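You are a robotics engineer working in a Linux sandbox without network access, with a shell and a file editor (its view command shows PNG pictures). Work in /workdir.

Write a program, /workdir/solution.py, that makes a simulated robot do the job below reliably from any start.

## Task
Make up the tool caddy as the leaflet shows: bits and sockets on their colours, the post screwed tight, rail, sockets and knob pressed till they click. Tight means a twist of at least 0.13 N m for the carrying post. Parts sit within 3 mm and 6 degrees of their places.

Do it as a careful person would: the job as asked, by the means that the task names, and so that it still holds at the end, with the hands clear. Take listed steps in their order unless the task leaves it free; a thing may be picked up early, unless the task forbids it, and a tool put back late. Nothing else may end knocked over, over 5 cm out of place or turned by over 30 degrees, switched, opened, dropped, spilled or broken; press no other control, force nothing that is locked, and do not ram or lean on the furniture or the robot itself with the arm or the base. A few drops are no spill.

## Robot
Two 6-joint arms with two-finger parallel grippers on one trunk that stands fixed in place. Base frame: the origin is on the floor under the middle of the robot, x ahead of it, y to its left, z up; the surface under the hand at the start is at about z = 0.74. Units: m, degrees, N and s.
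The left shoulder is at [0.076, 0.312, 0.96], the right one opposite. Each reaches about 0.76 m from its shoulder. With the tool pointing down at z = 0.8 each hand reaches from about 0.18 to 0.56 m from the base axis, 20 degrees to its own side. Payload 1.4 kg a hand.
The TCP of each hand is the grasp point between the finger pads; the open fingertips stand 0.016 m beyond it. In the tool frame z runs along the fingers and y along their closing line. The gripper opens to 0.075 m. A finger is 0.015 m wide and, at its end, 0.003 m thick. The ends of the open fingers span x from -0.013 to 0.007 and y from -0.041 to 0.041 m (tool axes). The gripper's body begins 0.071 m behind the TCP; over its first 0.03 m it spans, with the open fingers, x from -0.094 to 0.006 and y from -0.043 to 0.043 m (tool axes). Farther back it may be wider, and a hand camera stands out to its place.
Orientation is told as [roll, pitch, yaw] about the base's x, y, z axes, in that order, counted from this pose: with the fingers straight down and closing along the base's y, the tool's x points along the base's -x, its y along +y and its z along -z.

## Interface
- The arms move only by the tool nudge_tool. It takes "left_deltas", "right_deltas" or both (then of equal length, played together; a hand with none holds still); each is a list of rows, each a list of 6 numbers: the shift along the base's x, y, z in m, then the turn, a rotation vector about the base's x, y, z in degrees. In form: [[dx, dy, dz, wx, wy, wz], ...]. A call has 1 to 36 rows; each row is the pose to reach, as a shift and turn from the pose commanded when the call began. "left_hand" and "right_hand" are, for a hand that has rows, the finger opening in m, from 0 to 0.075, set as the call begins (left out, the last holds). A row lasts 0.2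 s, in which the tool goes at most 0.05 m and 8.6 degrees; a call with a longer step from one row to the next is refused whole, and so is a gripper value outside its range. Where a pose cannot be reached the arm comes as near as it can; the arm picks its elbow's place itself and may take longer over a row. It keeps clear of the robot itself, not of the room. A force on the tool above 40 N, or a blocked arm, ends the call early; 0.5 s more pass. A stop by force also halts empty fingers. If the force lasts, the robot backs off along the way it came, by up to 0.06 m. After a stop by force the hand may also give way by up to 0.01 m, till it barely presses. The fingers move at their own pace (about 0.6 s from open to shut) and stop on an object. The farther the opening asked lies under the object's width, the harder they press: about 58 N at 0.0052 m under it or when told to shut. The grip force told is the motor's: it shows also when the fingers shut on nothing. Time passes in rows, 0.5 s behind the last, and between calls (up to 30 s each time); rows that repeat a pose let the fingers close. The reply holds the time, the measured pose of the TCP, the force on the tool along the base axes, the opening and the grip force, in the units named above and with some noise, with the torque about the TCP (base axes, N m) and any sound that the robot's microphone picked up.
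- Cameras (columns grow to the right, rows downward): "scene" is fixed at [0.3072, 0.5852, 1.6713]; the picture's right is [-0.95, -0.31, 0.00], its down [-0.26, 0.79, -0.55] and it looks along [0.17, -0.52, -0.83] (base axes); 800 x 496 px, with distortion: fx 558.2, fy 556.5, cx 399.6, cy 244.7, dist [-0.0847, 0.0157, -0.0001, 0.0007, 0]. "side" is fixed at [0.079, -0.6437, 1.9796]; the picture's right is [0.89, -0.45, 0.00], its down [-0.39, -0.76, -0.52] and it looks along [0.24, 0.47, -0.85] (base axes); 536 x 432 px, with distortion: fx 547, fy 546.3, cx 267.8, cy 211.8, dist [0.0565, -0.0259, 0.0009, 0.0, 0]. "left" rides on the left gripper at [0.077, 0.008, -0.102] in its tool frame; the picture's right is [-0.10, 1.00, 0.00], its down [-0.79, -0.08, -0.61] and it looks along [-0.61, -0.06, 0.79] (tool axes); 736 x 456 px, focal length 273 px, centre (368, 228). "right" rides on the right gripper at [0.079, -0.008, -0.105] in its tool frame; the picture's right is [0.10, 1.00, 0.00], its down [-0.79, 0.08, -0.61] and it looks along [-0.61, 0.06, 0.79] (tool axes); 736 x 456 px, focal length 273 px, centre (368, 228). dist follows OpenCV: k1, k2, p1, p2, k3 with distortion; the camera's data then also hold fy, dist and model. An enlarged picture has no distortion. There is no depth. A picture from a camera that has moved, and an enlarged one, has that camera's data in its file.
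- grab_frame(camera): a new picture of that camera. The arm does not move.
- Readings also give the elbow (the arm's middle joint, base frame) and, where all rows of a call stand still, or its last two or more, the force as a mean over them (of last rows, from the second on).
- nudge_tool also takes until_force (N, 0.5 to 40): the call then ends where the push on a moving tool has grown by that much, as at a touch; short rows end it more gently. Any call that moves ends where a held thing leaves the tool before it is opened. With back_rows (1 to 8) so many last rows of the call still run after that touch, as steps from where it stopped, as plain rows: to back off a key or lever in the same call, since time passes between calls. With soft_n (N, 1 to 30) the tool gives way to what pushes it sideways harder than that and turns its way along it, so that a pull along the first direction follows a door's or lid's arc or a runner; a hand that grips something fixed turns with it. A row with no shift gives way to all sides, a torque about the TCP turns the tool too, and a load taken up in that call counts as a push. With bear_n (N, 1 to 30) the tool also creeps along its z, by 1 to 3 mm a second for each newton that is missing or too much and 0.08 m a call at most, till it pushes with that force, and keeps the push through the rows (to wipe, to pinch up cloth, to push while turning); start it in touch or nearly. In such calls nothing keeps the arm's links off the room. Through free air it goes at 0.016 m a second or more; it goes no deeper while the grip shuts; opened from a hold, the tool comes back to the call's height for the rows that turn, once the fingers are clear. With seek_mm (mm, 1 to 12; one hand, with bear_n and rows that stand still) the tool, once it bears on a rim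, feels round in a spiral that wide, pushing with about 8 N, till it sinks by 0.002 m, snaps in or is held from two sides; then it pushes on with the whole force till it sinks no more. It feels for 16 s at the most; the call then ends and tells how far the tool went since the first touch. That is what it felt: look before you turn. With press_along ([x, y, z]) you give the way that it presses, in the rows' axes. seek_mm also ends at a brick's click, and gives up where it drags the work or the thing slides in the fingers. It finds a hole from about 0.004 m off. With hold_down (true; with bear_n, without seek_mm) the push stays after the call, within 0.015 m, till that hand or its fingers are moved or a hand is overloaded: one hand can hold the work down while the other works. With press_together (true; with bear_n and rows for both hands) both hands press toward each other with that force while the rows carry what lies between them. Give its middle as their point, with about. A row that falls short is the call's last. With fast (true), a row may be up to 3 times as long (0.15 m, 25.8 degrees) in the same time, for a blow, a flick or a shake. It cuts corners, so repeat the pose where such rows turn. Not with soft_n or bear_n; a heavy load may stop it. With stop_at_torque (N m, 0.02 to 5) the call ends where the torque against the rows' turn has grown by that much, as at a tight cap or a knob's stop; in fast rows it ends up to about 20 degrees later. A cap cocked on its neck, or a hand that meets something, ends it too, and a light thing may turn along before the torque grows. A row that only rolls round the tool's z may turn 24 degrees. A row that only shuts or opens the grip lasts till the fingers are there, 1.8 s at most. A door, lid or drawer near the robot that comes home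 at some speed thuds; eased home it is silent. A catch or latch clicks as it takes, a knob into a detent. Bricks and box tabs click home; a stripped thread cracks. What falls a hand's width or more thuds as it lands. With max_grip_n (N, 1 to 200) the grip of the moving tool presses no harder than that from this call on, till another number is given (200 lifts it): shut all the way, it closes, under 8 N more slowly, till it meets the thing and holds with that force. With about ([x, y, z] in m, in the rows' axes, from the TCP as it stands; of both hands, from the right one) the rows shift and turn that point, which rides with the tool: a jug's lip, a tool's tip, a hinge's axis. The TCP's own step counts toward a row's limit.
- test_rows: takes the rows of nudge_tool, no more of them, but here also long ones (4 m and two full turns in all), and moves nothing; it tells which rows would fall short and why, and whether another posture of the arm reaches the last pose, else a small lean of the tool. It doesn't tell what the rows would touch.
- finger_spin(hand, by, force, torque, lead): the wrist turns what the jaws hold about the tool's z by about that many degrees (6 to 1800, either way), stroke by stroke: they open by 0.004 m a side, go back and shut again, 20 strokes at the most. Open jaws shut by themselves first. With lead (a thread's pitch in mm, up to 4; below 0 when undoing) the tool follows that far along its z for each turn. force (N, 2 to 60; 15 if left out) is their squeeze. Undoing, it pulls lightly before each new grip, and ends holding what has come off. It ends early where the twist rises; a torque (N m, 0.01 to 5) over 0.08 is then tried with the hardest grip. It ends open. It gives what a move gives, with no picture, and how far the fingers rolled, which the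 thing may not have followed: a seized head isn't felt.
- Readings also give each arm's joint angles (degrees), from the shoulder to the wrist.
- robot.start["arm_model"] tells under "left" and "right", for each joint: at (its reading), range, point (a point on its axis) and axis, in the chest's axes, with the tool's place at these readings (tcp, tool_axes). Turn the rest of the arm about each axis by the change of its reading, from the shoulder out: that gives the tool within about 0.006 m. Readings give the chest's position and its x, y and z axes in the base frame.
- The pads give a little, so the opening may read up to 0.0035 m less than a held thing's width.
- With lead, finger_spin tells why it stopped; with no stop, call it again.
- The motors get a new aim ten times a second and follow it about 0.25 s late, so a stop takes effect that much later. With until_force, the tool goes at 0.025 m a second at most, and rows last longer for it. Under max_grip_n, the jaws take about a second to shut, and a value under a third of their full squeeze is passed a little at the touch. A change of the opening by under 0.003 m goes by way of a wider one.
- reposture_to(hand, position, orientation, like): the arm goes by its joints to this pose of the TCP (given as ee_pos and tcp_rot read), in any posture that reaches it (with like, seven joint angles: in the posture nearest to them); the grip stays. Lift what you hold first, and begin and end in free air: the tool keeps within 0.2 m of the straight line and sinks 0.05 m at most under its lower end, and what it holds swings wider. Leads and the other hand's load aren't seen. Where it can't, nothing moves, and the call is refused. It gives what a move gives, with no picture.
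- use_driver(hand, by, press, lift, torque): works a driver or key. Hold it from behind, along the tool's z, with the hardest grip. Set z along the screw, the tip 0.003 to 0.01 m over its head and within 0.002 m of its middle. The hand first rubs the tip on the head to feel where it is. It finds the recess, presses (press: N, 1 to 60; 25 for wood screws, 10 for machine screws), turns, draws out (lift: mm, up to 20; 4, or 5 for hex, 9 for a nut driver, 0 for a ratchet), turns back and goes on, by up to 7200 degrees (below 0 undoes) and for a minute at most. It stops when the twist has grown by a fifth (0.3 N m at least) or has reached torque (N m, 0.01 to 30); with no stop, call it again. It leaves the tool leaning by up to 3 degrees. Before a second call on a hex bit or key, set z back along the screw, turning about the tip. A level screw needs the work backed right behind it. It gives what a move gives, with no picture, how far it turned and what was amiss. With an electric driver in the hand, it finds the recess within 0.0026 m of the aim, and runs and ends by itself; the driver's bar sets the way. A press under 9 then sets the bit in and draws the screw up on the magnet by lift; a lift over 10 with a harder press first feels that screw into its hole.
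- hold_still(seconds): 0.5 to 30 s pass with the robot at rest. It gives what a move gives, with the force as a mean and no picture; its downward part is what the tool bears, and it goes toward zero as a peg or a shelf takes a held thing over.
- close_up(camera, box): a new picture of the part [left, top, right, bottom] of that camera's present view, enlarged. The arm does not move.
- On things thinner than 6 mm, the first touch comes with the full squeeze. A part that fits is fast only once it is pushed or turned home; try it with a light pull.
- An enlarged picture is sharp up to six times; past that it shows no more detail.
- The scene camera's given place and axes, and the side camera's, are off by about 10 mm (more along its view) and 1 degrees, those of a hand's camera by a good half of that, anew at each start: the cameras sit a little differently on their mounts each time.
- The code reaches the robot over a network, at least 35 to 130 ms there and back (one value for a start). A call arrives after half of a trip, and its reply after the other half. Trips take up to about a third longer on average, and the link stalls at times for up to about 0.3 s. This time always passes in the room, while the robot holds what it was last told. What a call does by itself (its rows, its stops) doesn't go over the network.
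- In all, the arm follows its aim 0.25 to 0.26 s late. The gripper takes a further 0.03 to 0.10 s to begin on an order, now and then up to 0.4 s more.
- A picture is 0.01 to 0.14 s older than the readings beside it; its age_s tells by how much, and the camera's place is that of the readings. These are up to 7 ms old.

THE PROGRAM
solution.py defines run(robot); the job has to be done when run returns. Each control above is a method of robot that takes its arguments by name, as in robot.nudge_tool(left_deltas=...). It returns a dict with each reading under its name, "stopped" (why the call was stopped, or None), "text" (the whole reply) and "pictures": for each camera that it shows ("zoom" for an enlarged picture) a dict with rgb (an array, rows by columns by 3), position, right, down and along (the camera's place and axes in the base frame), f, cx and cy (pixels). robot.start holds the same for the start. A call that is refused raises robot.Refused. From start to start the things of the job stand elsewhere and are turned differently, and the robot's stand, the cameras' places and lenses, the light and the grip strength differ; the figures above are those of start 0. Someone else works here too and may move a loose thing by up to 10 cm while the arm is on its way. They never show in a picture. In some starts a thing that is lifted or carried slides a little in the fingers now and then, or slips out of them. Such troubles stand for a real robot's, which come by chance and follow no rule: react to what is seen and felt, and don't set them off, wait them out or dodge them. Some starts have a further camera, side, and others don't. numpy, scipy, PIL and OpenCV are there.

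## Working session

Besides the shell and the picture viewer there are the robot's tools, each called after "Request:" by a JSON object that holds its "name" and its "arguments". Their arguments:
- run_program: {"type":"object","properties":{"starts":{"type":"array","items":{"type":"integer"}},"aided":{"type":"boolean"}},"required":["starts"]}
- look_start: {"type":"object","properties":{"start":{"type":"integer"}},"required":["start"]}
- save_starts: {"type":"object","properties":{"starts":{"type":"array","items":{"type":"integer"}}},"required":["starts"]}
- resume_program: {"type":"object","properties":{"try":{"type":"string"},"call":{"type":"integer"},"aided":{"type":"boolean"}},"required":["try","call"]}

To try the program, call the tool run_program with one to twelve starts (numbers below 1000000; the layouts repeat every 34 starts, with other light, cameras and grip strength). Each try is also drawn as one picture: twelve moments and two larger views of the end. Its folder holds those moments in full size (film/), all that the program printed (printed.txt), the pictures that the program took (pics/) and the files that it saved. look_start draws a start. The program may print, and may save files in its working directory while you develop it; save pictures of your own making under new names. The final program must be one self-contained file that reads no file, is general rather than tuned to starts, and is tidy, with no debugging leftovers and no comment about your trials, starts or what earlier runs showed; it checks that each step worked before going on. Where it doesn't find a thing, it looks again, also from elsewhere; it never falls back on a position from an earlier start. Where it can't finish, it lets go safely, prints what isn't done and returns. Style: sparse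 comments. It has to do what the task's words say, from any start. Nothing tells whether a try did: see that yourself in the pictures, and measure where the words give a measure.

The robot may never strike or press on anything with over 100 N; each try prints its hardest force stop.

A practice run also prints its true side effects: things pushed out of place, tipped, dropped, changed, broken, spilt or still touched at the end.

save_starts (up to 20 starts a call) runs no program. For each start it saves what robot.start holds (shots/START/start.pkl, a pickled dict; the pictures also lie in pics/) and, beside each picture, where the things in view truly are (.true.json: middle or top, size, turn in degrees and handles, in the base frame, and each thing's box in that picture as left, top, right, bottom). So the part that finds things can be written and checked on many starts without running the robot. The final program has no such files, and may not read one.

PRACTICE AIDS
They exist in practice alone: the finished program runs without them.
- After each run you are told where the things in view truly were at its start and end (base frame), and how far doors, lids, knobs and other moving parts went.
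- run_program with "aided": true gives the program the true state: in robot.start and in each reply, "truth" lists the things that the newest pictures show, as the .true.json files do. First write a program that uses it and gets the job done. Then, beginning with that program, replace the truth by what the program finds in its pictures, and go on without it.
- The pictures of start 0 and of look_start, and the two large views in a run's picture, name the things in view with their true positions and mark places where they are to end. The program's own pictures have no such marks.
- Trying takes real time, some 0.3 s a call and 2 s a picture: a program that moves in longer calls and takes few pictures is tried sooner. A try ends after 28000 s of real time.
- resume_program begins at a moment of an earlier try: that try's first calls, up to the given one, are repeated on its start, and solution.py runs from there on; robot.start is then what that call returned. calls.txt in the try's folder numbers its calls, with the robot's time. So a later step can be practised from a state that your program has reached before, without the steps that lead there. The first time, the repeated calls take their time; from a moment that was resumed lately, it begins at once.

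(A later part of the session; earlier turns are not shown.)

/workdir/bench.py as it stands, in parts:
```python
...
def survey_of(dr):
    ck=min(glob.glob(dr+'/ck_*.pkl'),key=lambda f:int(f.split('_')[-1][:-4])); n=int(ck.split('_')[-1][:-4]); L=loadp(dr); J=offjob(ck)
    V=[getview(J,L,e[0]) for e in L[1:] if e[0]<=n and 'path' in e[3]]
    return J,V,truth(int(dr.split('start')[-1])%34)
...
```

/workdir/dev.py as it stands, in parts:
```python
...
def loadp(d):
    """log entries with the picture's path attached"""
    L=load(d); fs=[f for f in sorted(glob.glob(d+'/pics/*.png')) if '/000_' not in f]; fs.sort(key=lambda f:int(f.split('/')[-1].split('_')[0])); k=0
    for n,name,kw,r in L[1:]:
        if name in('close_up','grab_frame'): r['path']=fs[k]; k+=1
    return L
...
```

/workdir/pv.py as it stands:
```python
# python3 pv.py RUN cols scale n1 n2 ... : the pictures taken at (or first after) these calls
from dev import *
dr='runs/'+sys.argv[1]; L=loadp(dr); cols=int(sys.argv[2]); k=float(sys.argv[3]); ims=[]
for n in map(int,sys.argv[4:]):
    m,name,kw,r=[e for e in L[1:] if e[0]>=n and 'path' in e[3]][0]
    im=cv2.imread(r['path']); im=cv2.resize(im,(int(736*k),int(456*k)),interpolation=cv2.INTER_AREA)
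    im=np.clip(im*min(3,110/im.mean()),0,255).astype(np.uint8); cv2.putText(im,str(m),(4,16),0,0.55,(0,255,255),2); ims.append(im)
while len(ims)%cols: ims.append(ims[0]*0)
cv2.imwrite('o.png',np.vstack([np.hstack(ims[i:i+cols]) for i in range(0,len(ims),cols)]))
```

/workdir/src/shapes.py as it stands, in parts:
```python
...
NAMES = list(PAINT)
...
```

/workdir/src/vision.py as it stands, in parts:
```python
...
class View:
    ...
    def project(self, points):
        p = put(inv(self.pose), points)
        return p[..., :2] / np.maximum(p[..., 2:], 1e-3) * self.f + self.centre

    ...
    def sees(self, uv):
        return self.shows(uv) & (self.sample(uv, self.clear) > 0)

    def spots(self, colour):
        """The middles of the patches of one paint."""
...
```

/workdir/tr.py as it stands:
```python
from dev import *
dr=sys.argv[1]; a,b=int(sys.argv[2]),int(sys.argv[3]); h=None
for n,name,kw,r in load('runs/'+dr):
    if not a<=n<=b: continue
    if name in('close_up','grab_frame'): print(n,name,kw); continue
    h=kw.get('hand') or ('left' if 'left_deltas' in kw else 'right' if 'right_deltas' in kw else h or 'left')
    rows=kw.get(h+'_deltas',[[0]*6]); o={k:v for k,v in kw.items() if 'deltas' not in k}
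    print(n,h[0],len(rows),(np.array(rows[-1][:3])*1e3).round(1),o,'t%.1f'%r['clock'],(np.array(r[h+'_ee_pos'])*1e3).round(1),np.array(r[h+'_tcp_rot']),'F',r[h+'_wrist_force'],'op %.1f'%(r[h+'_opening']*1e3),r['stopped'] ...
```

Request:
{"name": "run_program", "arguments": {"starts": [133,130,128,141,143,144,149,152,153,136,139,142], "aided": true}}

```text
start 133: the program ran to its end; ended at 1739 s after 1098 calls; force stops 0; side effects: none; picture: runs/037_start133/film.png
truly, at the start (base frame, m): caddy base middle [0.522, 0.035, 0.757], turned -87.0 degrees; bit holder middle [0.689, 0.381, 0.75], turned 96.0 degrees; red ringed bit middle [0.464, 0.274, 0.769], turned -85.0 degrees; orange ringed bit middle [0.506, 0.314, 0.769], turned -85.0 degrees; yellow ringed bit middle [0.455, 0.382, 0.769], turned -85.0 degrees; green ringed bit middle [0.503, 0.35, 0.769], turned -85.0 degrees; blue ringed bit middle [0.509, 0.278, 0.769], turned -85.0 degrees; purple ringed bit middle [0.458, 0.346, 0.769], turned -85.0 degrees; white ringed bit middle [0.5, 0.386, 0.769], turned -85.0 degrees; black ringed bit middle [0.461, 0.31, 0.769], turned -85.0 degrees; pocket level middle [0.473, 0.221, 0.755], turned -168.0 degrees; bit driver middle [0.518, -0.321, 0.757], turned -90.0 degrees; socket rail middle [0.518, -0.169, 0.753], turned 0.0 degrees; red ringed socket middle [0.538, -0.279, 0.758], turned 89.0 degrees; orange ringed socket middle [0.381, 0.058, 0.754], turned -100.0 degrees; yellow ringed socket middle [0.341, -0.395, 0.754], turned -42.0 degrees
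truly, at the end (base frame, m): caddy base middle [0.415, 0.053, 0.757], turned -86.0 degrees; bit holder middle [0.353, 0.05, 0.766], turned -87.0 degrees; red ringed bit middle [0.349, 0.127, 0.785], turned -64.0 degrees; orange ringed bit middle [0.35, 0.105, 0.785], turned -167.0 degrees; yellow ringed bit middle [0.352, 0.083, 0.785], turned -158.0 degrees; green ringed bit middle [0.353, 0.061, 0.785], turned 176.0 degrees; blue ringed bit middle [0.354, 0.039, 0.785], turned -177.0 degrees; purple ringed bit middle [0.355, 0.017, 0.785], turned 180.0 degrees; white ringed bit middle [0.357, -0.005, 0.785], turned -145.0 degrees; black ringed bit middle [0.358, -0.027, 0.785], turned 169.0 degrees; pocket level middle [0.439, 0.128, 0.767], turned 94.0 degrees; bit driver middle [0.484, 0.057, 0.769], turned -176.0 degrees; socket rail middle [0.401, 0.053, 0.766], turned -86.0 degrees; red ringed socket middle [0.396, 0.142, 0.78], turned 101.0 degrees; orange ringed socket middle [0.398, 0.106, 0.78], turned -28.0 degrees; yellow ringed socket middle [0.4, 0.07, 0.78], turned 101.0 degrees
post: it does not go in
blue socket: it does not go in
blue socket: it does not go in
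holder: it does not go in
The caddy is made up.

start 130: the program ran to its end; ended at 1191 s after 781 calls; force stops 0; side effects: none; picture: runs/037_start130/film.png
truly, at the start (base frame, m): caddy base middle [0.502, -0.117, 0.757], turned -91.0 degrees; bit holder middle [0.312, 0.059, 0.75], turned 114.0 degrees; red ringed bit middle [0.453, 0.144, 0.769], turned -86.0 degrees; orange ringed bit middle [0.495, 0.183, 0.769], turned -86.0 degrees; yellow ringed bit middle [0.446, 0.252, 0.769], turned -86.0 degrees; green ringed bit middle [0.493, 0.219, 0.769], turned -86.0 degrees; blue ringed bit middle [0.498, 0.147, 0.769], turned -86.0 degrees; purple ringed bit middle [0.448, 0.216, 0.769], turned -86.0 degrees; white ringed bit middle [0.49, 0.255, 0.769], turned -86.0 degrees; black ringed bit middle [0.45, 0.18, 0.769], turned -86.0 degrees; pocket level middle [0.702, 0.24, 0.751], turned -146.0 degrees; bit driver middle [0.428, -0.451, 0.758], turned -178.0 degrees; socket rail middle [0.518, -0.319, 0.753], turned 0.0 degrees; red ringed socket middle [0.615, -0.402, 0.758], turned -65.0 degrees; orange ringed socket middle [0.567, -0.572, 0.754], turned 79.0 degrees; yellow ringed socket middle [0.548, -0.36, 0.758], turned -54.0 degrees
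truly, at the end (base frame, m): caddy base middle [0.438, -0.119, 0.757], turned -93.0 degrees; bit holder middle [0.312, 0.018, 0.75], turned 58.0 degrees; red ringed bit middle [0.453, 0.144, 0.769], turned -86.0 degrees; orange ringed bit middle [0.495, 0.183, 0.769], turned -86.0 degrees; yellow ringed bit middle [0.446, 0.252, 0.769], turned -86.0 degrees; green ringed bit middle [0.493, 0.219, 0.769], turned -86.0 degrees; blue ringed bit middle [0.498, 0.147, 0.769], turned -86.0 degrees; purple ringed bit middle [0.448, 0.216, 0.769], turned -86.0 degrees; white ringed bit middle [0.49, 0.255, 0.769], turned -86.0 degrees; black ringed bit middle [0.45, 0.18, 0.769], turned -86.0 degrees; pocket level middle [0.469, -0.049, 0.767], turned 87.0 degrees; bit driver middle [0.311, -0.504, 0.755], turned 59.0 degrees; socket rail middle [0.518, -0.319, 0.753], turned 0.0 degrees; red ringed socket middle [0.615, -0.402, 0.758], turned -65.0 degrees; orange ringed socket middle [0.567, -0.572, 0.754], turned 79.0 degrees; yellow ringed socket middle [0.548, -0.36, 0.758], turned -54.0 degrees
driver: it slipped out of the fingers
driver: it has slid in the fingers
driver: it is not where it was
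driver: it is not where it was
driver: it is not where it was
Stopping: the driver cannot be put in place
Not done: driver, post, knob, rail, red socket, orange socket, yellow socket, green socket, blue socket, purple socket, holder, red bit, orange bit, yellow bit, green bit, blue bit, purple bit, white bit, black bit

start 128: the program ran to its end; ended at 1134 s after 734 calls; force stops 0; side effects: none; picture: runs/037_start128/film.png
truly, at the start (base frame, m): caddy base middle [0.568, -0.072, 0.757], turned -90.0 degrees; bit holder middle [0.289, 0.116, 0.75], turned 128.0 degrees; red ringed bit middle [0.504, 0.181, 0.769], turned -91.0 degrees; orange ringed bit middle [0.549, 0.217, 0.769], turned -91.0 degrees; yellow ringed bit middle [0.505, 0.289, 0.769], turned -91.0 degrees; green ringed bit middle [0.55, 0.253, 0.769], turned -91.0 degrees; blue ringed bit middle [0.549, 0.181, 0.769], turned -91.0 degrees; purple ringed bit middle [0.505, 0.253, 0.769], turned -91.0 degrees; white ringed bit middle [0.55, 0.289, 0.769], turned -91.0 degrees; black ringed bit middle [0.505, 0.217, 0.769], turned -91.0 degrees; pocket level middle [0.408, -0.053, 0.751], turned -83.0 degrees; bit driver middle [0.568, -0.421, 0.757], turned -90.0 degrees; socket rail middle [0.568, -0.269, 0.753], turned 0.0 degrees; red ringed socket middle [0.358, -0.389, 0.754], turned 126.0 degrees; orange ringed socket middle [0.744, -0.32, 0.754], turned -153.0 degrees; yellow ringed socket middle [0.54, -0.495, 0.754], turned -65.0 degrees
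truly, at the end (base frame, m): caddy base middle [0.455, -0.101, 0.757], turned -90.0 degrees; bit holder middle [0.393, -0.1, 0.766], turned -90.0 degrees; red ringed bit middle [0.393, -0.022, 0.785], turned -151.0 degrees; orange ringed bit middle [0.393, -0.045, 0.785], turned -170.0 degrees; yellow ringed bit middle [0.393, -0.067, 0.785], turned -161.0 degrees; green ringed bit middle [0.393, -0.089, 0.785], turned -171.0 degrees; blue ringed bit middle [0.393, -0.111, 0.785], turned -170.0 degrees; purple ringed bit middle [0.393, -0.133, 0.785], turned -170.0 degrees; white ringed bit middle [0.392, -0.154, 0.785], turned 180.0 degrees; black ringed bit middle [0.392, -0.177, 0.785], turned -170.0 degrees; pocket level middle [0.484, -0.03, 0.767], turned -90.0 degrees; bit driver middle [0.525, -0.101, 0.769], turned -180.0 degrees; socket rail middle [0.441, -0.101, 0.766], turned -90.0 degrees; red ringed socket middle [0.442, -0.011, 0.78], turned -54.0 degrees; orange ringed socket middle [0.442, -0.047, 0.78], turned -123.0 degrees; yellow ringed socket middle [0.442, -0.083, 0.78], turned -25.0 degrees
blue socket: it does not go in
The caddy is made up.

start 141: the program ran to its end; ended at 1553 s after 1008 calls; force stops 1, the hardest at 40 N; side effects: none; picture: runs/037_start141/film.png
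truly, at the start (base frame, m): caddy base middle [0.568, -0.022, 0.757], turned -90.0 degrees; bit holder middle [0.635, 0.284, 0.754], turned -92.0 degrees; red ringed bit middle [0.519, 0.245, 0.769], turned -92.0 degrees; orange ringed bit middle [0.565, 0.28, 0.769], turned -92.0 degrees; yellow ringed bit middle [0.523, 0.353, 0.769], turned -92.0 degrees; green ringed bit middle [0.566, 0.316, 0.769], turned -92.0 degrees; blue ringed bit middle [0.564, 0.244, 0.769], turned -92.0 degrees; purple ringed bit middle [0.521, 0.317, 0.769], turned -92.0 degrees; white ringed bit middle [0.568, 0.352, 0.769], turned -92.0 degrees; black ringed bit middle [0.52, 0.281, 0.769], turned -92.0 degrees; pocket level middle [0.331, 0.257, 0.751], turned -92.0 degrees; bit driver middle [0.568, -0.371, 0.757], turned -90.0 degrees; socket rail middle [0.568, -0.219, 0.753], turned 0.0 degrees; red ringed socket middle [0.533, -0.283, 0.758], turned 176.0 degrees; orange ringed socket middle [0.762, -0.385, 0.754], turned 16.0 degrees; yellow ringed socket middle [0.417, 0.036, 0.754], turned -66.0 degrees
truly, at the end (base frame, m): caddy base middle [0.426, -0.046, 0.757], turned -91.0 degrees; bit holder middle [0.363, -0.045, 0.766], turned -91.0 degrees; red ringed bit middle [0.364, 0.032, 0.785], turned -131.0 degrees; orange ringed bit middle [0.363, 0.01, 0.785], turned -161.0 degrees; yellow ringed bit middle [0.363, -0.012, 0.785], turned 89.0 degrees; green ringed bit middle [0.363, -0.034, 0.785], turned 178.0 degrees; blue ringed bit middle [0.363, -0.056, 0.785], turned -171.0 degrees; purple ringed bit middle [0.362, -0.078, 0.785], turned -161.0 degrees; white ringed bit middle [0.362, -0.1, 0.785], turned -174.0 degrees; black ringed bit middle [0.362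, -0.121, 0.785], turned -171.0 degrees; pocket level middle [0.455, 0.026, 0.767], turned -91.0 degrees; bit driver middle [0.494, -0.048, 0.769], turned 179.0 degrees; socket rail middle [0.412, -0.046, 0.766], turned -91.0 degrees; red ringed socket middle [0.413, 0.044, 0.78], turned 4.0 degrees; orange ringed socket middle [0.412, 0.008, 0.78], turned 124.0 degrees; yellow ringed socket middle [0.412, -0.028, 0.78], turned -28.0 degrees
blue socket: stopped in row 1 (right hand): the force on the tool passed its limit at 40 N (the readings are from after the stop); the commanded pose is now the measured one
blue socket: it is not where it was
blue socket: it is not where it was
blue socket: it does not go in
The caddy is made up.

start 143: the program ran to its end; ended at 999 s after 646 calls; force stops 0; side effects: none; picture: runs/037_start143/film.png
truly, at the start (base frame, m): caddy base middle [0.518, -0.072, 0.757], turned -90.0 degrees; bit holder middle [0.317, 0.365, 0.75], turned -80.0 degrees; red ringed bit middle [0.454, 0.187, 0.769], turned -88.0 degrees; orange ringed bit middle [0.497, 0.225, 0.769], turned -88.0 degrees; yellow ringed bit middle [0.449, 0.295, 0.769], turned -88.0 degrees; green ringed bit middle [0.496, 0.261, 0.769], turned -88.0 degrees; blue ringed bit middle [0.499, 0.189, 0.769], turned -88.0 degrees; purple ringed bit middle [0.451, 0.259, 0.769], turned -88.0 degrees; white ringed bit middle [0.494, 0.297, 0.769], turned -88.0 degrees; black ringed bit middle [0.452, 0.223, 0.769], turned -88.0 degrees; pocket level middle [0.685, -0.016, 0.751], turned -88.0 degrees; bit driver middle [0.526, -0.414, 0.757], turned -88.0 degrees; socket rail middle [0.521, -0.262, 0.753], turned 2.0 degrees; red ringed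 socket middle [0.502, -0.469, 0.754], turned -72.0 degrees; orange ringed socket middle [0.379, -0.259, 0.754], turned -49.0 degrees; yellow ringed socket middle [0.333, -0.327, 0.754], turned 113.0 degrees
truly, at the end (base frame, m): caddy base middle [0.432, -0.072, 0.757], turned -90.0 degrees; bit holder middle [0.317, 0.365, 0.75], turned -80.0 degrees; red ringed bit middle [0.454, 0.187, 0.769], turned -88.0 degrees; orange ringed bit middle [0.497, 0.225, 0.769], turned -88.0 degrees; yellow ringed bit middle [0.449, 0.295, 0.769], turned -88.0 degrees; green ringed bit middle [0.496, 0.261, 0.769], turned -88.0 degrees; blue ringed bit middle [0.499, 0.189, 0.769], turned -88.0 degrees; purple ringed bit middle [0.451, 0.259, 0.769], turned -88.0 degrees; white ringed bit middle [0.494, 0.297, 0.769], turned -88.0 degrees; black ringed bit middle [0.452, 0.223, 0.769], turned -88.0 degrees; pocket level middle [0.46, 0.0, 0.767], turned -90.0 degrees; bit driver middle [0.501, -0.071, 0.769], turned 180.0 degrees; socket rail middle [0.418, -0.072, 0.766], turned -90.0 degrees; red ringed socket middle [0.418, 0.018, 0.78], turned 57.0 degrees; orange ringed socket middle [0.418, -0.018, 0.78], turned 31.0 degrees; yellow ringed socket middle [0.333, -0.327, 0.754], turned 113.0 degrees
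driver: the fingers did not get round it
Stopping: the yellow socket is not to be found
Not done: yellow socket, green socket, blue socket, purple socket, holder, red bit, orange bit, yellow bit, green bit, blue bit, purple bit, white bit, black bit

start 144: the program ran to its end; ended at 1175 s after 800 calls; force stops 0; side effects: none; picture: runs/037_start144/film.png
truly, at the start (base frame, m): caddy base middle [0.513, -0.176, 0.757], turned -91.0 degrees; bit holder middle [0.329, -0.022, 0.75], turned 98.0 degrees; red ringed bit middle [0.456, 0.094, 0.769], turned -90.0 degrees; orange ringed bit middle [0.501, 0.13, 0.769], turned -90.0 degrees; yellow ringed bit middle [0.456, 0.202, 0.769], turned -90.0 degrees; green ringed bit middle [0.501, 0.166, 0.769], turned -90.0 degrees; blue ringed bit middle [0.501, 0.094, 0.769], turned -90.0 degrees; purple ringed bit middle [0.456, 0.166, 0.769], turned -90.0 degrees; white ringed bit middle [0.501, 0.202, 0.769], turned -90.0 degrees; black ringed bit middle [0.456, 0.13, 0.769], turned -90.0 degrees; pocket level middle [0.657, 0.152, 0.755], turned 92.0 degrees; bit driver middle [0.518, -0.521, 0.757], turned -90.0 degrees; socket rail middle [0.518, -0.369, 0.753], turned 0.0 degrees; red ringed socket middle [0.672, -0.419, 0.754], turned 120.0 degrees; orange ringed socket middle [0.338, -0.216, 0.754], turned -48.0 degrees; yellow ringed socket middle [0.346, -0.347, 0.754], turned 60.0 degrees
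truly, at the end (base frame, m): caddy base middle [0.403, -0.117, 0.757], turned -91.0 degrees; bit holder middle [0.34, -0.117, 0.766], turned -91.0 degrees; red ringed bit middle [0.341, -0.04, 0.785], turned -76.0 degrees; orange ringed bit middle [0.341, -0.062, 0.785], turned -179.0 degrees; yellow ringed bit middle [0.341, -0.084, 0.785], turned -176.0 degrees; green ringed bit middle [0.341, -0.106, 0.785], turned -166.0 degrees; blue ringed bit middle [0.34, -0.128, 0.785], turned -176.0 degrees; purple ringed bit middle [0.34, -0.15, 0.785], turned -167.0 degrees; white ringed bit middle [0.339, -0.172, 0.785], turned -157.0 degrees; black ringed bit middle [0.339, -0.194, 0.785], turned -65.0 degrees; pocket level middle [0.432, -0.046, 0.767], turned 89.0 degrees; bit driver middle [0.472, -0.12, 0.769], turned 179.0 degrees; socket rail middle [0.389, -0.117, 0.766], turned -91.0 degrees; red ringed socket middle [0.39, -0.027, 0.78], turned 157.0 degrees; orange ringed socket middle [0.39, -0.063, 0.78], turned -2.0 degrees; yellow ringed socket middle [0.389, -0.099, 0.78], turned -140.0 degrees
base: it has slid in the fingers
red bit: it is not where it was
The caddy is made up.

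start 149: the program ran to its end; ended at 1839 s after 1148 calls; force stops 0; side effects: none; picture: runs/037_start149/film.png
truly, at the start (base frame, m): caddy base middle [0.581, -0.121, 0.757], turned 82.0 degrees; bit holder middle [0.617, 0.178, 0.754], turned -90.0 degrees; red ringed bit middle [0.502, 0.135, 0.769], turned -90.0 degrees; orange ringed bit middle [0.547, 0.171, 0.769], turned -90.0 degrees; yellow ringed bit middle [0.502, 0.243, 0.769], turned -90.0 degrees; green ringed bit middle [0.547, 0.207, 0.769], turned -90.0 degrees; blue ringed bit middle [0.547, 0.135, 0.769], turned -90.0 degrees; purple ringed bit middle [0.502, 0.207, 0.769], turned -90.0 degrees; white ringed bit middle [0.547, 0.243, 0.769], turned -90.0 degrees; black ringed bit middle [0.502, 0.171, 0.769], turned -90.0 degrees; pocket level middle [0.668, 0.256, 0.755], turned -92.0 degrees; bit driver middle [0.649, -0.596, 0.753], turned -116.0 degrees; socket rail middle [0.568, -0.319, 0.753], turned 0.0 degrees; red ringed socket middle [0.442, -0.228, 0.754], turned -172.0 degrees; orange ringed socket middle [0.685, -0.359, 0.758], turned 67.0 degrees; yellow ringed socket middle [0.665, -0.468, 0.758], turned -21.0 degrees
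truly, at the end (base frame, m): caddy base middle [0.37, -0.066, 0.757], turned 81.0 degrees; bit holder middle [0.431, -0.074, 0.766], turned 81.0 degrees; red ringed bit middle [0.419, -0.15, 0.785], turned -168.0 degrees; orange ringed bit middle [0.423, -0.128, 0.785], turned 169.0 degrees; yellow ringed bit middle [0.426, -0.107, 0.785], turned -80.0 degrees; green ringed bit middle [0.429, -0.085, 0.785], turned 79.0 degrees; blue ringed bit middle [0.433, -0.063, 0.785], turned -178.0 degrees; purple ringed bit middle [0.436, -0.042, 0.785], turned -28.0 degrees; white ringed bit middle [0.439, -0.02, 0.785], turned -107.0 degrees; black ringed bit middle [0.443, 0.002, 0.785], turned 72.0 degrees; pocket level middle [0.332, -0.132, 0.767], turned 81.0 degrees; bit driver middle [0.301, -0.057, 0.769], turned -9.0 degrees; socket rail middle [0.384, -0.068, 0.766], turned 81.0 degrees; red ringed socket middle [0.37, -0.157, 0.78], turned -159.0 degrees; orange ringed socket middle [0.376, -0.121, 0.78], turned 97.0 degrees; yellow ringed socket middle [0.382, -0.085, 0.78], turned -50.0 degrees
base: it is not where it was
green socket: it does not go in
The caddy is made up.

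start 152: the program ran to its end; ended at 1571 s after 972 calls; force stops 0; side effects: none; picture: runs/037_start152/film.png
truly, at the start (base frame, m): caddy base middle [0.501, -0.068, 0.757], turned -89.0 degrees; bit holder middle [0.294, 0.1, 0.75], turned -69.0 degrees; red ringed bit middle [0.434, 0.159, 0.769], turned -90.0 degrees; orange ringed bit middle [0.479, 0.195, 0.769], turned -90.0 degrees; yellow ringed bit middle [0.434, 0.267, 0.769], turned -90.0 degrees; green ringed bit middle [0.479, 0.231, 0.769], turned -90.0 degrees; blue ringed bit middle [0.479, 0.159, 0.769], turned -90.0 degrees; purple ringed bit middle [0.434, 0.231, 0.769], turned -90.0 degrees; white ringed bit middle [0.479, 0.267, 0.769], turned -90.0 degrees; black ringed bit middle [0.434, 0.195, 0.769], turned -90.0 degrees; pocket level middle [0.723, 0.232, 0.751], turned 75.0 degrees; bit driver middle [0.327, -0.182, 0.753], turned 12.0 degrees; socket rail middle [0.518, -0.269, 0.753], turned 0.0 degrees; red ringed socket middle [0.561, -0.547, 0.754], turned -32.0 degrees; orange ringed socket middle [0.621, -0.362, 0.758], turned 19.0 degrees; yellow ringed socket middle [0.322, -0.319, 0.754], turned -94.0 degrees
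truly, at the end (base frame, m): caddy base middle [0.446, -0.087, 0.757], turned -90.0 degrees; bit holder middle [0.384, -0.087, 0.766], turned -90.0 degrees; red ringed bit middle [0.384, -0.01, 0.785], turned -142.0 degrees; orange ringed bit middle [0.384, -0.032, 0.785], turned 149.0 degrees; yellow ringed bit middle [0.384, -0.054, 0.785], turned 139.0 degrees; green ringed bit middle [0.384, -0.075, 0.785], turned -149.0 degrees; blue ringed bit middle [0.384, -0.097, 0.785], turned -148.0 degrees; purple ringed bit middle [0.384, -0.119, 0.785], turned -110.0 degrees; white ringed bit middle [0.384, -0.142, 0.785], turned 179.0 degrees; black ringed bit middle [0.384, -0.164, 0.785], turned -69.0 degrees; pocket level middle [0.474, -0.015, 0.767], turned -90.0 degrees; bit driver middle [0.515, -0.086, 0.769], turned -180.0 degrees; socket rail middle [0.432, -0.087, 0.766], turned -90.0 degrees; red ringed socket middle [0.431, 0.003, 0.78], turned 57.0 degrees; orange ringed socket middle [0.431, -0.033, 0.78], turned 49.0 degrees; yellow ringed socket middle [0.432, -0.069, 0.78], turned 26.0 degrees
blue bit: it does not go in
black bit: it is not where it was
black bit: it does not go in
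black bit: it does not go in
The caddy is made up.

start 153: the program ran to its end; ended at 1261 s after 748 calls; force stops 0; side effects: none; picture: runs/037_start153/film.png
truly, at the start (base frame, m): caddy base middle [0.435, 0.03, 0.757], turned -19.0 degrees; bit holder middle [0.548, 0.322, 0.754], turned 89.0 degrees; red ringed bit middle [0.442, 0.263, 0.769], turned -90.0 degrees; orange ringed bit middle [0.487, 0.3, 0.769], turned -90.0 degrees; yellow ringed bit middle [0.441, 0.371, 0.769], turned -90.0 degrees; green ringed bit middle [0.487, 0.336, 0.769], turned -90.0 degrees; blue ringed bit middle [0.487, 0.264, 0.769], turned -90.0 degrees; purple ringed bit middle [0.442, 0.335, 0.769], turned -90.0 degrees; white ringed bit middle [0.486, 0.372, 0.769], turned -90.0 degrees; black ringed bit middle [0.442, 0.299, 0.769], turned -90.0 degrees; pocket level middle [0.609, 0.121, 0.751], turned -89.0 degrees; bit driver middle [0.518, -0.321, 0.757], turned -90.0 degrees; socket rail middle [0.504, -0.158, 0.753], turned 173.0 degrees; red ringed socket middle [0.733, -0.281, 0.754], turned 107.0 degrees; orange ringed socket middle [0.485, -0.423, 0.754], turned -117.0 degrees; yellow ringed socket middle [0.666, -0.068, 0.754], turned -77.0 degrees
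truly, at the end (base frame, m): caddy base middle [0.435, 0.03, 0.757], turned -19.0 degrees; bit holder middle [0.414, -0.028, 0.766], turned -19.0 degrees; red ringed bit middle [0.341, -0.002, 0.785], turned -139.0 degrees; orange ringed bit middle [0.362, -0.009, 0.785], turned -109.0 degrees; yellow ringed bit middle [0.382, -0.016, 0.785], turned -109.0 degrees; green ringed bit middle [0.403, -0.024, 0.785], turned -129.0 degrees; blue ringed bit middle [0.424, -0.031, 0.785], turned -119.0 degrees; purple ringed bit middle [0.445, -0.039, 0.785], turned -119.0 degrees; white ringed bit middle [0.465, -0.046, 0.785], turned -108.0 degrees; black ringed bit middle [0.486, -0.053, 0.785], turned -108.0 degrees; pocket level middle [0.376, 0.081, 0.767], turned 161.0 degrees; bit driver middle [0.457, 0.095, 0.769], turned -109.0 degrees; socket rail middle [0.43, 0.017, 0.766], turned -19.0 degrees; red ringed socket middle [0.345, 0.047, 0.78], turned 177.0 degrees; orange ringed socket middle [0.379, 0.035, 0.78], turned 23.0 degrees; yellow ringed socket middle [0.413, 0.023, 0.78], turned -36.0 degrees
The caddy is made up.

start 136: the program ran to its end; ended at 1357 s after 890 calls; force stops 0; side effects: none; picture: runs/037_start136/film.png
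truly, at the start (base frame, m): caddy base middle [0.485, 0.031, 0.757], turned -95.0 degrees; bit holder middle [0.539, 0.317, 0.754], turned 74.0 degrees; red ringed bit middle [0.433, 0.26, 0.769], turned -90.0 degrees; orange ringed bit middle [0.478, 0.296, 0.769], turned -90.0 degrees; yellow ringed bit middle [0.433, 0.368, 0.769], turned -90.0 degrees; green ringed bit middle [0.478, 0.332, 0.769], turned -90.0 degrees; blue ringed bit middle [0.478, 0.26, 0.769], turned -90.0 degrees; purple ringed bit middle [0.433, 0.332, 0.769], turned -90.0 degrees; white ringed bit middle [0.478, 0.368, 0.769], turned -90.0 degrees; black ringed bit middle [0.433, 0.296, 0.769], turned -90.0 degrees; pocket level middle [0.711, 0.359, 0.751], turned 67.0 degrees; bit driver middle [0.47, -0.424, 0.753], turned -94.0 degrees; socket rail middle [0.518, -0.169, 0.753], turned 0.0 degrees; red ringed socket middle [0.466, -0.335, 0.758], turned 93.0 degrees; orange ringed socket middle [0.632, 0.002, 0.754], turned -129.0 degrees; yellow ringed socket middle [0.582, -0.345, 0.758], turned -116.0 degrees
truly, at the end (base frame, m): caddy base middle [0.402, 0.047, 0.757], turned -96.0 degrees; bit holder middle [0.34, 0.052, 0.766], turned -96.0 degrees; red ringed bit middle [0.347, 0.129, 0.785], turned -87.0 degrees; orange ringed bit middle [0.345, 0.107, 0.785], turned -85.0 degrees; yellow ringed bit middle [0.343, 0.085, 0.785], turned 114.0 degrees; green ringed bit middle [0.341, 0.063, 0.785], turned -115.0 degrees; blue ringed bit middle [0.338, 0.041, 0.785], turned 104.0 degrees; purple ringed bit middle [0.336, 0.019, 0.785], turned 94.0 degrees; white ringed bit middle [0.334, -0.003, 0.785], turned 163.0 degrees; black ringed bit middle [0.332, -0.024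, 0.785], turned 174.0 degrees; pocket level middle [0.437, 0.116, 0.767], turned -96.0 degrees; bit driver middle [0.471, 0.041, 0.769], turned 175.0 degrees; socket rail middle [0.388, 0.048, 0.766], turned -96.0 degrees; red ringed socket middle [0.397, 0.137, 0.78], turned 146.0 degrees; orange ringed socket middle [0.393, 0.102, 0.78], turned -76.0 degrees; yellow ringed socket middle [0.39, 0.066, 0.78], turned -52.0 degrees
blue socket: it is not where it was
The caddy is made up.

start 139: the program ran to its end; ended at 1151 s after 761 calls; force stops 0; side effects: none; picture: runs/037_start139/film.png
truly, at the start (base frame, m): caddy base middle [0.505, -0.041, 0.757], turned 176.0 degrees; bit holder middle [0.62, 0.201, 0.754], turned -90.0 degrees; red ringed bit middle [0.505, 0.158, 0.769], turned -90.0 degrees; orange ringed bit middle [0.55, 0.194, 0.769], turned -90.0 degrees; yellow ringed bit middle [0.505, 0.266, 0.769], turned -90.0 degrees; green ringed bit middle [0.55, 0.23, 0.769], turned -90.0 degrees; blue ringed bit middle [0.55, 0.158, 0.769], turned -90.0 degrees; purple ringed bit middle [0.505, 0.23, 0.769], turned -90.0 degrees; white ringed bit middle [0.55, 0.266, 0.769], turned -90.0 degrees; black ringed bit middle [0.505, 0.194, 0.769], turned -90.0 degrees; pocket level middle [0.538, 0.379, 0.751], turned -40.0 degrees; bit driver middle [0.395, -0.482, 0.753], turned 177.0 degrees; socket rail middle [0.705, -0.136, 0.749], turned 103.0 degrees; red ringed socket middle [0.573, -0.248, 0.758], turned 143.0 degrees; orange ringed socket middle [0.522, -0.518, 0.754], turned 90.0 degrees; yellow ringed socket middle [0.346, -0.217, 0.754], turned -45.0 degrees
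truly, at the end (base frame, m): caddy base middle [0.461, -0.046, 0.757], turned 174.0 degrees; bit holder middle [0.467, 0.015, 0.766], turned 174.0 degrees; red ringed bit middle [0.543, 0.007, 0.785], turned -117.0 degrees; orange ringed bit middle [0.521, 0.009, 0.785], turned -55.0 degrees; yellow ringed bit middle [0.499, 0.012, 0.785], turned -97.0 degrees; green ringed bit middle [0.477, 0.015, 0.785], turned -48.0 degrees; blue ringed bit middle [0.455, 0.017, 0.785], turned -47.0 degrees; purple ringed bit middle [0.433, 0.019, 0.785], turned -96.0 degrees; white ringed bit middle [0.412, 0.022, 0.785], turned 23.0 degrees; black ringed bit middle [0.39, 0.024, 0.785], turned -96.0 degrees; pocket level middle [0.53, -0.082, 0.767], turned -6.0 degrees; bit driver middle [0.451, -0.115, 0.769], turned 84.0 degrees; socket rail middle [0.462, -0.032, 0.766], turned 174.0 degrees; red ringed socket middle [0.551, -0.042, 0.78], turned -163.0 degrees; orange ringed socket middle [0.516, -0.038, 0.78], turned 113.0 degrees; yellow ringed socket middle [0.48, -0.034, 0.78], turned 39.0 degrees
holder: it slipped out of the fingers
The caddy is made up.

start 142: the program ran to its end; ended at 1516 s after 939 calls; force stops 0; side effects: none; picture: runs/037_start142/film.png
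truly, at the start (base frame, m): caddy base middle [0.339, -0.029, 0.757], turned -15.0 degrees; bit holder middle [0.569, 0.279, 0.754], turned -79.0 degrees; red ringed bit middle [0.461, 0.218, 0.769], turned -91.0 degrees; orange ringed bit middle [0.507, 0.253, 0.769], turned -91.0 degrees; yellow ringed bit middle [0.463, 0.326, 0.769], turned -91.0 degrees; green ringed bit middle [0.507, 0.289, 0.769], turned -91.0 degrees; blue ringed bit middle [0.506, 0.217, 0.769], turned -91.0 degrees; purple ringed bit middle [0.462, 0.29, 0.769], turned -91.0 degrees; white ringed bit middle [0.508, 0.325, 0.769], turned -91.0 degrees; black ringed bit middle [0.462, 0.254, 0.769], turned -91.0 degrees; pocket level middle [0.576, 0.039, 0.751], turned -93.0 degrees; bit driver middle [0.58, -0.434, 0.756], turned -78.0 degrees; socket rail middle [0.518, -0.219, 0.753], turned 0.0 degrees; red ringed socket middle [0.605, -0.072, 0.754], turned -163.0 degrees; orange ringed socket middle [0.542, -0.33, 0.758], turned -13.0 degrees; yellow ringed socket middle [0.555, -0.049, 0.754], turned -50.0 degrees
truly, at the end (base frame, m): caddy base middle [0.371, -0.029, 0.757], turned -18.0 degrees; bit holder middle [0.351, -0.087, 0.766], turned -18.0 degrees; red ringed bit middle [0.278, -0.064, 0.785], turned 163.0 degrees; orange ringed bit middle [0.299, -0.071, 0.785], turned -18.0 degrees; yellow ringed bit middle [0.32, -0.077, 0.785], turned -148.0 degrees; green ringed bit middle [0.341, -0.084, 0.785], turned -138.0 degrees; blue ringed bit middle [0.362, -0.091, 0.785], turned -128.0 degrees; purple ringed bit middle [0.383, -0.097, 0.785], turned -127.0 degrees; white ringed bit middle [0.404, -0.104, 0.785], turned -119.0 degrees; black ringed bit middle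 [0.425, -0.111, 0.785], turned -107.0 degrees; pocket level middle [0.31, 0.02, 0.767], turned 162.0 degrees; bit driver middle [0.393, 0.036, 0.769], turned -108.0 degrees; socket rail middle [0.366, -0.042, 0.766], turned -18.0 degrees; red ringed socket middle [0.281, -0.015, 0.78], turned -92.0 degrees; orange ringed socket middle [0.315, -0.026, 0.78], turned -130.0 degrees; yellow ringed socket middle [0.349, -0.037, 0.78], turned -70.0 degrees
green socket: it does not go in
The caddy is made up.
```

```bash
cd /workdir; awk '/take driver/{on=1} on' runs/037_start130/dbg.txt | grep -v "settle\|tray\|leaflet\|block\|bits\|tip \|found [^d]\|find base" | cut -c1-110 | head -48; grep "found yellow" runs/037_start143/dbg.txt;  grep -B8 -A3 "stop stopped" runs/037_start141/dbg.txt | cut -c1-120
```

```text
 381 take driver right -1.4 final tilt 1 [ 0.433 -0.442  0.746]
 384    sight 0.36 [-1.1  1.  -0.6  0.   0.  -0.5]
 391    grip 34.0 of 34.7 [ 0.1 -0.7  0.5  0.3  0.1 -0.1]
 393 stop stopped in row 3 (right hand): the held thing left the tool; the commanded pose is now the
 394 relax [-0.3 -0.3 -0.3  0.2  0.  -0.1] None
 394 TROUBLE driver it slipped out of the fingers
 432 found driver 0.42 [ 0.028  0.004  1.     0.426 -0.442  0.745]
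 432 take driver right -2.7 final tilt 16 [ 0.426 -0.442  0.745]
 435    sight 0.27 [-0.6 -1.6  0.5 -0.   0.5 -1. ]
 443    grip 31.8 of 34.7 [-0.  -0.5  1.2  0.3 -0.  -0.2]
 447    held first 0.47
 447    held 0.58 152 [ -7.8   0.2 -14.7  -0.    9.6  -0.7]
 447 TROUBLE driver it has slid in the fingers
 451    held first 0.46
 451    held 0.54 151 [ 0.4 -0.9  4.9 -0.1 -3.8 -0.7]
 455    go [-0. -0. -4. -1.] [-2.2  0.   0.2  0.   0.6  0. ] 
 458 take driver right -2.2 final tilt 16 [ 0.322 -0.501  0.74 ]
 460    sight 0.20 [ 2.7 -1.7  0.1 -0.   0.1  0.2]
 460 TROUBLE driver it is not where it was
 498    base first 0.79
 498 found driver 0.39 [-0.001 -0.003  1.     0.319 -0.499  0.74 ]
 498 take driver right -2.6 final tilt 23 [ 0.319 -0.499  0.74 ]
 501    sight 0.15 [-1.  -0.3  0.2 -0.   0.1 -0.8]
 501 TROUBLE driver it is not where it was
 562    base first 0.84
 562    base first 0.76
 562 found driver 0.33 [-0.493 -0.87   0.01   0.325 -0.489  0.753]
 562 take blue socket right -2.9 staging tilt 0 [ 0.311 -0.417  0.74 ]
 565    sight 0.00 [ 0.1  0.2 -0.  -0.   0.   0. ]
 565 TROUBLE driver it is not where it was
 604 found driver 0.34 [ 0.489  0.872  0.     0.312 -0.512  0.753]
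 642    base first 0.79
 642 found driver 0.32 [ 0.481  0.877 -0.004  0.311 -0.513  0.752]
 703    base first 0.84
 703    base first 0.77
 703 found driver 0.31 [ 0.482  0.876 -0.005  0.312 -0.51   0.756]
 742 found driver 0.32 [-0.503 -0.864  0.002  0.325 -0.486  0.756]
 780    base first 0.79
 780 found driver 0.33 [ 0.497  0.868 -0.009  0.311 -0.512  0.754]
 780 STOP the driver cannot be put in place 
  63 found yellow socket 0.07 [-0.001  0.     1.     0.415 -0.026  0.754]
  88 found yellow socket 0.06 [-0.996 -0.066  0.056  0.461  0.34   0.751]
 136 found yellow socket 0.13 [ 0.782 -0.587  0.209  0.31  -0.313  0.749]
 271 found yellow socket 0.08 [-0.999 -0.042  0.025  0.465  0.34   0.752]
 571 found yellow socket 0.16 [-0.001 -0.     1.     0.33  -0.035  0.753]
 619 found yellow socket 0.16 [-0.    -0.     1.     0.4   -0.048  0.764]
 645 found yellow socket 0.10 [-0.999 -0.038  0.016  0.465  0.339  0.753]
 500    go [-0.6 -0.6  0.  -4. ] [ 0.  -0.2  3.4  0.1  0.1  0.2] 
 501    go [-0.6 -0.6  0.  -8. ] [ 1.   1.2 -2.   0.6 -0.2  0. ] CLICK
 505    base 0.97 184 [-0.3 -0.1  1.1 -0.3  0.2 -0. ]
 505    seated green socket 0.72 [ 0.3  0.6  2.2  0.1 -0.1 -0. ]
 505 == green socket t=812 cpu=107 MB=260
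 505 == base t=812 cpu=107 MB=260
 505 take blue socket right -4.4 final tilt 47 [ 0.731 -0.28   0.739]
 509    sight 0.81 [ 8.6 -0.4  0.4 -0.   0.   0. ]
 511 stop stopped in row 1 (right hand): the force on the tool passed its limit at 40 N (the reading
 511 stretch 0.32735800876838017
 512 relax [11.6  0.1  5.5  0.1  1.2 -0.2] None
 512 TROUBLE blue socket stopped in row 1 (right hand): the force on the tool passed its limit at 40 N (the readings are
```

```bash
cd /workdir && python3 tr.py 037_start141 507 513 | cut -c1-200; python3 - <<'EOF'
from dev import *
L=loadp('runs/037_start141')
for e in L[1:]:
    if 508<=e[0]<=512 and 'right_joint angles' in e[3]: print(e[0],e[3]['right_joint angles'])
EOF
python3 pv.py 037_start130 2 0.6 384 460 501 565; mv o.png o1.png; cp runs/037_start143/film/11*.png o2.png; python3 - <<'EOF'
import cv2,numpy as np
a=cv2.imread('/workdir/o1.png'); b=cv2.imread('/workdir/o2.png'); b=cv2.resize(b,(int(b.shape[1]*a.shape[0]/b.shape[0]*0.8),int(a.shape[0]*0.8)))
c=np.zeros((a.shape[0],b.shape[1],3),np.uint8); c[:b.shape[0]]=b
cv2.imwrite('/workdir/o.png',np.hstack([a,c]))
EOF
```

```text
507 r 15 [ 316.8 -220.3    6.9] {'fast': True, 'right_hand': 0.04} t820.6 [ 720.7 -263.4  934.4] [ -2.7 -52.2   5.2] F [-5.7, -0.2, -2.0] op 39.7 
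508 r 7 [  28.4    1.5 -110.3] {} t822.6 [ 744.6 -262.8  822.1] [ -2.7 -51.3   5.2] F [-3.2, -0.5, -0.8] op 39.7 
509 close_up {'camera': 'right', 'box': [253, 71, 499, 223]}
510 r 2 [ 13.   -2.  -14.3] {} t823.8 [ 755.8 -264.3  805.4] [ -2.4 -53.1   4.7] F [-20.6, -1.0, 6.6] op 39.7 
511 r 1 [ 0.9 -0.4  1.8] {} t824.7 [ 758.2 -263.5  813.4] [ -2.6 -54.3   4.8] F [-6.9, -0.7, 1.3] op 39.7 stopped in row 1 (right hand): the force on the tool passed its limit at 40 N (the readings ar
512 r 1 [0. 0. 0.] {'hand': 'right', 'position': [0.7582, -0.2635, 0.8134], 'orientation': [-2.6, -54.3, 4.8], 'like': [3.4, 78.4, 0.0, 30.8, 16.5, 91.4, -0.8]} t825.5 [ 755.  -263.4  800.7] [ -2.7 -5
513 r 2 [-4.1 -0.2 29.5] {} t829.1 [ 754.5 -263.2  841.5] [ -2.6 -54.1   4.8] F [-5.8, -0.6, 0.2] op 39.8  stops so far: 1, the hardest at 40 N
508 [3.5, 74.5, 0.0, 34.8, 19.4, 91.4, -1.0]
510 [3.3, 79.9, 0.0, 28.8, 18.2, 91.3, -0.9]
511 [3.4, 78.4, 0.0, 30.8, 16.5, 91.4, -0.8]
512 [3.4, 79.4, 0.0, 30.8, 16.6, 91.5, -0.9]
```

View /workdir/o.png

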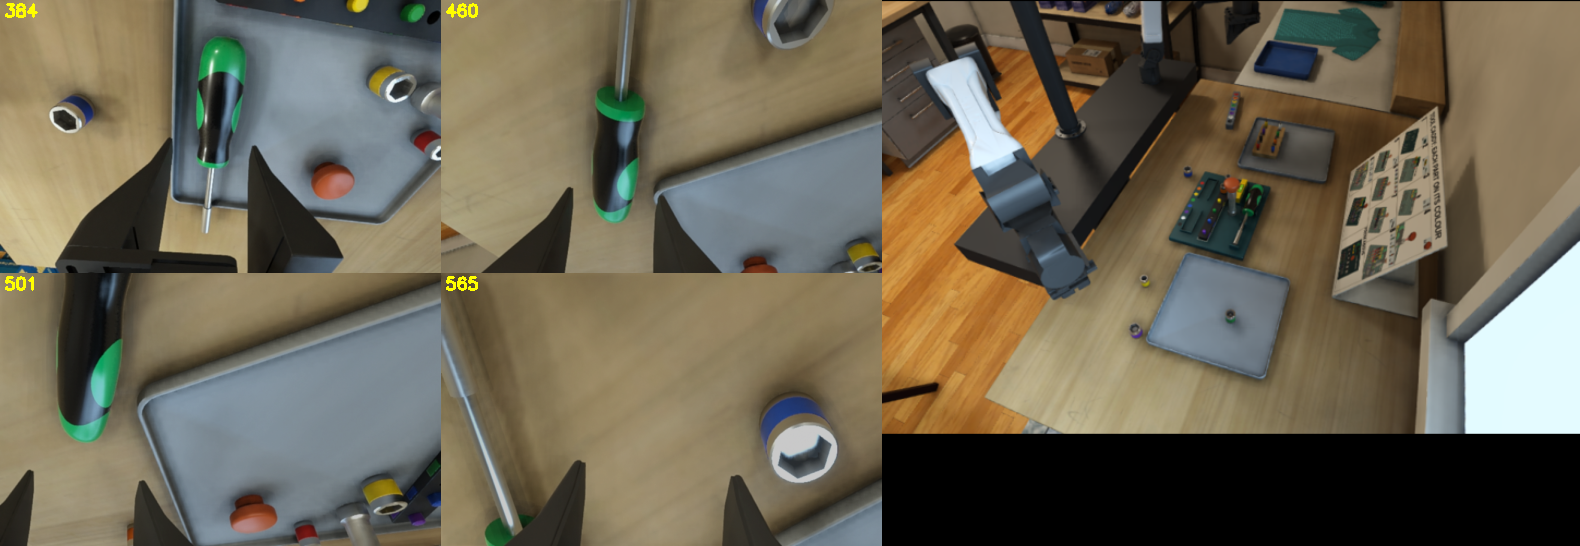

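```bash
cd /workdir && grep -n "def spots" -B1 -A22 src/vision.py; grep -n "def likeness" -A22 src/vision.py; grep -n "PAINTS\|^COLOURS\|^NAMES" -A3 src/shapes.py | head -30; cat > t39.py <<'EOF'
from bench import *
J,V,T=survey_of('runs/037_start143'); W=J.world; P=np.array([0.326,-0.316,0.753]); key=NAMES.index('yellow'); ims=[]
for v in V:
    uv=v.project(P[None])
    if v.sees(uv)[0]:
        s=v.spots(key); d=np.linalg.norm(s-uv,axis=1).min() if len(s) else -1
        u,w=uv[0].astype(int); im=np.pad(v.rgb,((40,40),(40,40),(0,0)))[w:w+80,u:u+80]; ims.append(cv2.resize(im[:,:,::-1],None,fx=2.5,fy=2.5)); print(len(s),round(d))
cv2.imwrite('o.png',np.hstack(ims[:7]))
EOF
python3 t39.py | tr '\n' ';'
```

```text
85-
86:    def spots(self, colour):
87-        """The middles of the patches of one paint."""
88-        if colour not in self.blobs:
89-            mask = (likeness(self.image[::2, ::2], colour) > 0.6) & (self.clear[::2, ::2] > 0)
90-            _, _, stats, middles = cv2.connectedComponentsWithStats(mask.astype(np.uint8))
91-            order = 1 + np.argsort(-stats[1:, 4])[:12]
92-            self.blobs[colour] = 2 * middles[order[stats[order, 4] >= 4]] + 0.5
93-        return self.blobs[colour]
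94-
95-    def cast(self, bodies, rays):
96-        depth, colour = np.full(len(rays), np.inf), np.full(len(rays), -1)
97-        for shape, pose in bodies:
98-            d, c = shape.cast(put(inv(pose), self.eye), rays @ pose[:3, :3])
99-            colour = np.where(d < depth, c, colour)
100-            depth = np.minimum(d, depth)
101-        return depth, colour
102-
103-
104-def outline(view, shape, pose, others, count):
105-    """Points on the edges of a body that the view should show, with the colours on their two sides."""
106-    front = shape.planes[:, :3] @ put(inv(pose), view.eye) + shape.planes[:, 3] > 0
107-    a, b = front[shape.faces[:, 0]], front[shape.faces[:, 1]]
108-    edges = np.flatnonzero(((a != b) | (a & b & shape.sharp)) & (shape.trust[shape.owner] > 0))
22:def likeness(rgb, colour):
23-    """How well each pixel of an array of rows passes for a paint, from 0 to 1."""
24-    h, s, v = np.moveaxis(cv2.cvtColor(rgb.astype(np.float32), cv2.COLOR_RGB2HSV), -1, 0)
25-    h0, h1, s0, s1, v0, v1 = RANGES[colour].T
26-    off_hue = abs((h - (h0 + h1) / 2 + 180) % 360 - 180) - (h1 - h0) / 2
27-    miss = (off_hue / (1.5 + 0.1 * (h1 - h0)), np.maximum(s0 - s, s - s1) / 0.05, np.maximum(v0 - v, v - v1) / 12)
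28-    return np.exp(-0.5 * sum(np.maximum(m, 0) ** 2 for m in miss))
29-
30-
31-def hand_bodies(tool, opening):
32-    return [(finger, tool @ frame(None, (0, side * opening / 2, 0))) for finger, side in zip(FINGERS, (1, -1))] + [(PALM, tool)]
33-
34-
35-class View:
36-    """A hand camera's picture with the posture it was taken in."""
37-
38-    def __init__(self, picture, arm):
39-        self.image = cv2.GaussianBlur(np.asarray(picture['rgb'], np.uint8), (0, 0), 0.7)
40-        self.f, self.centre = picture['f'], np.array([picture['cx'], picture['cy']])
41-        self.size = np.array(self.image.shape[1::-1])
42-        self.arm, self.opening = arm, arm.opening
43-        self.q = solve(arm.hand, camera_pose(picture) @ inv(arm.mount), 0)[0]
44-        self.place()
29:NAMES = list(PAINT)
30:COLOURS = NAMES[:8]
31-STEEL, MIXED = NAMES.index('steel'), NAMES.index('mixed')
32-
33-
1 558;4 359;7 284;2 19;4 16;10 21;2 16;
```

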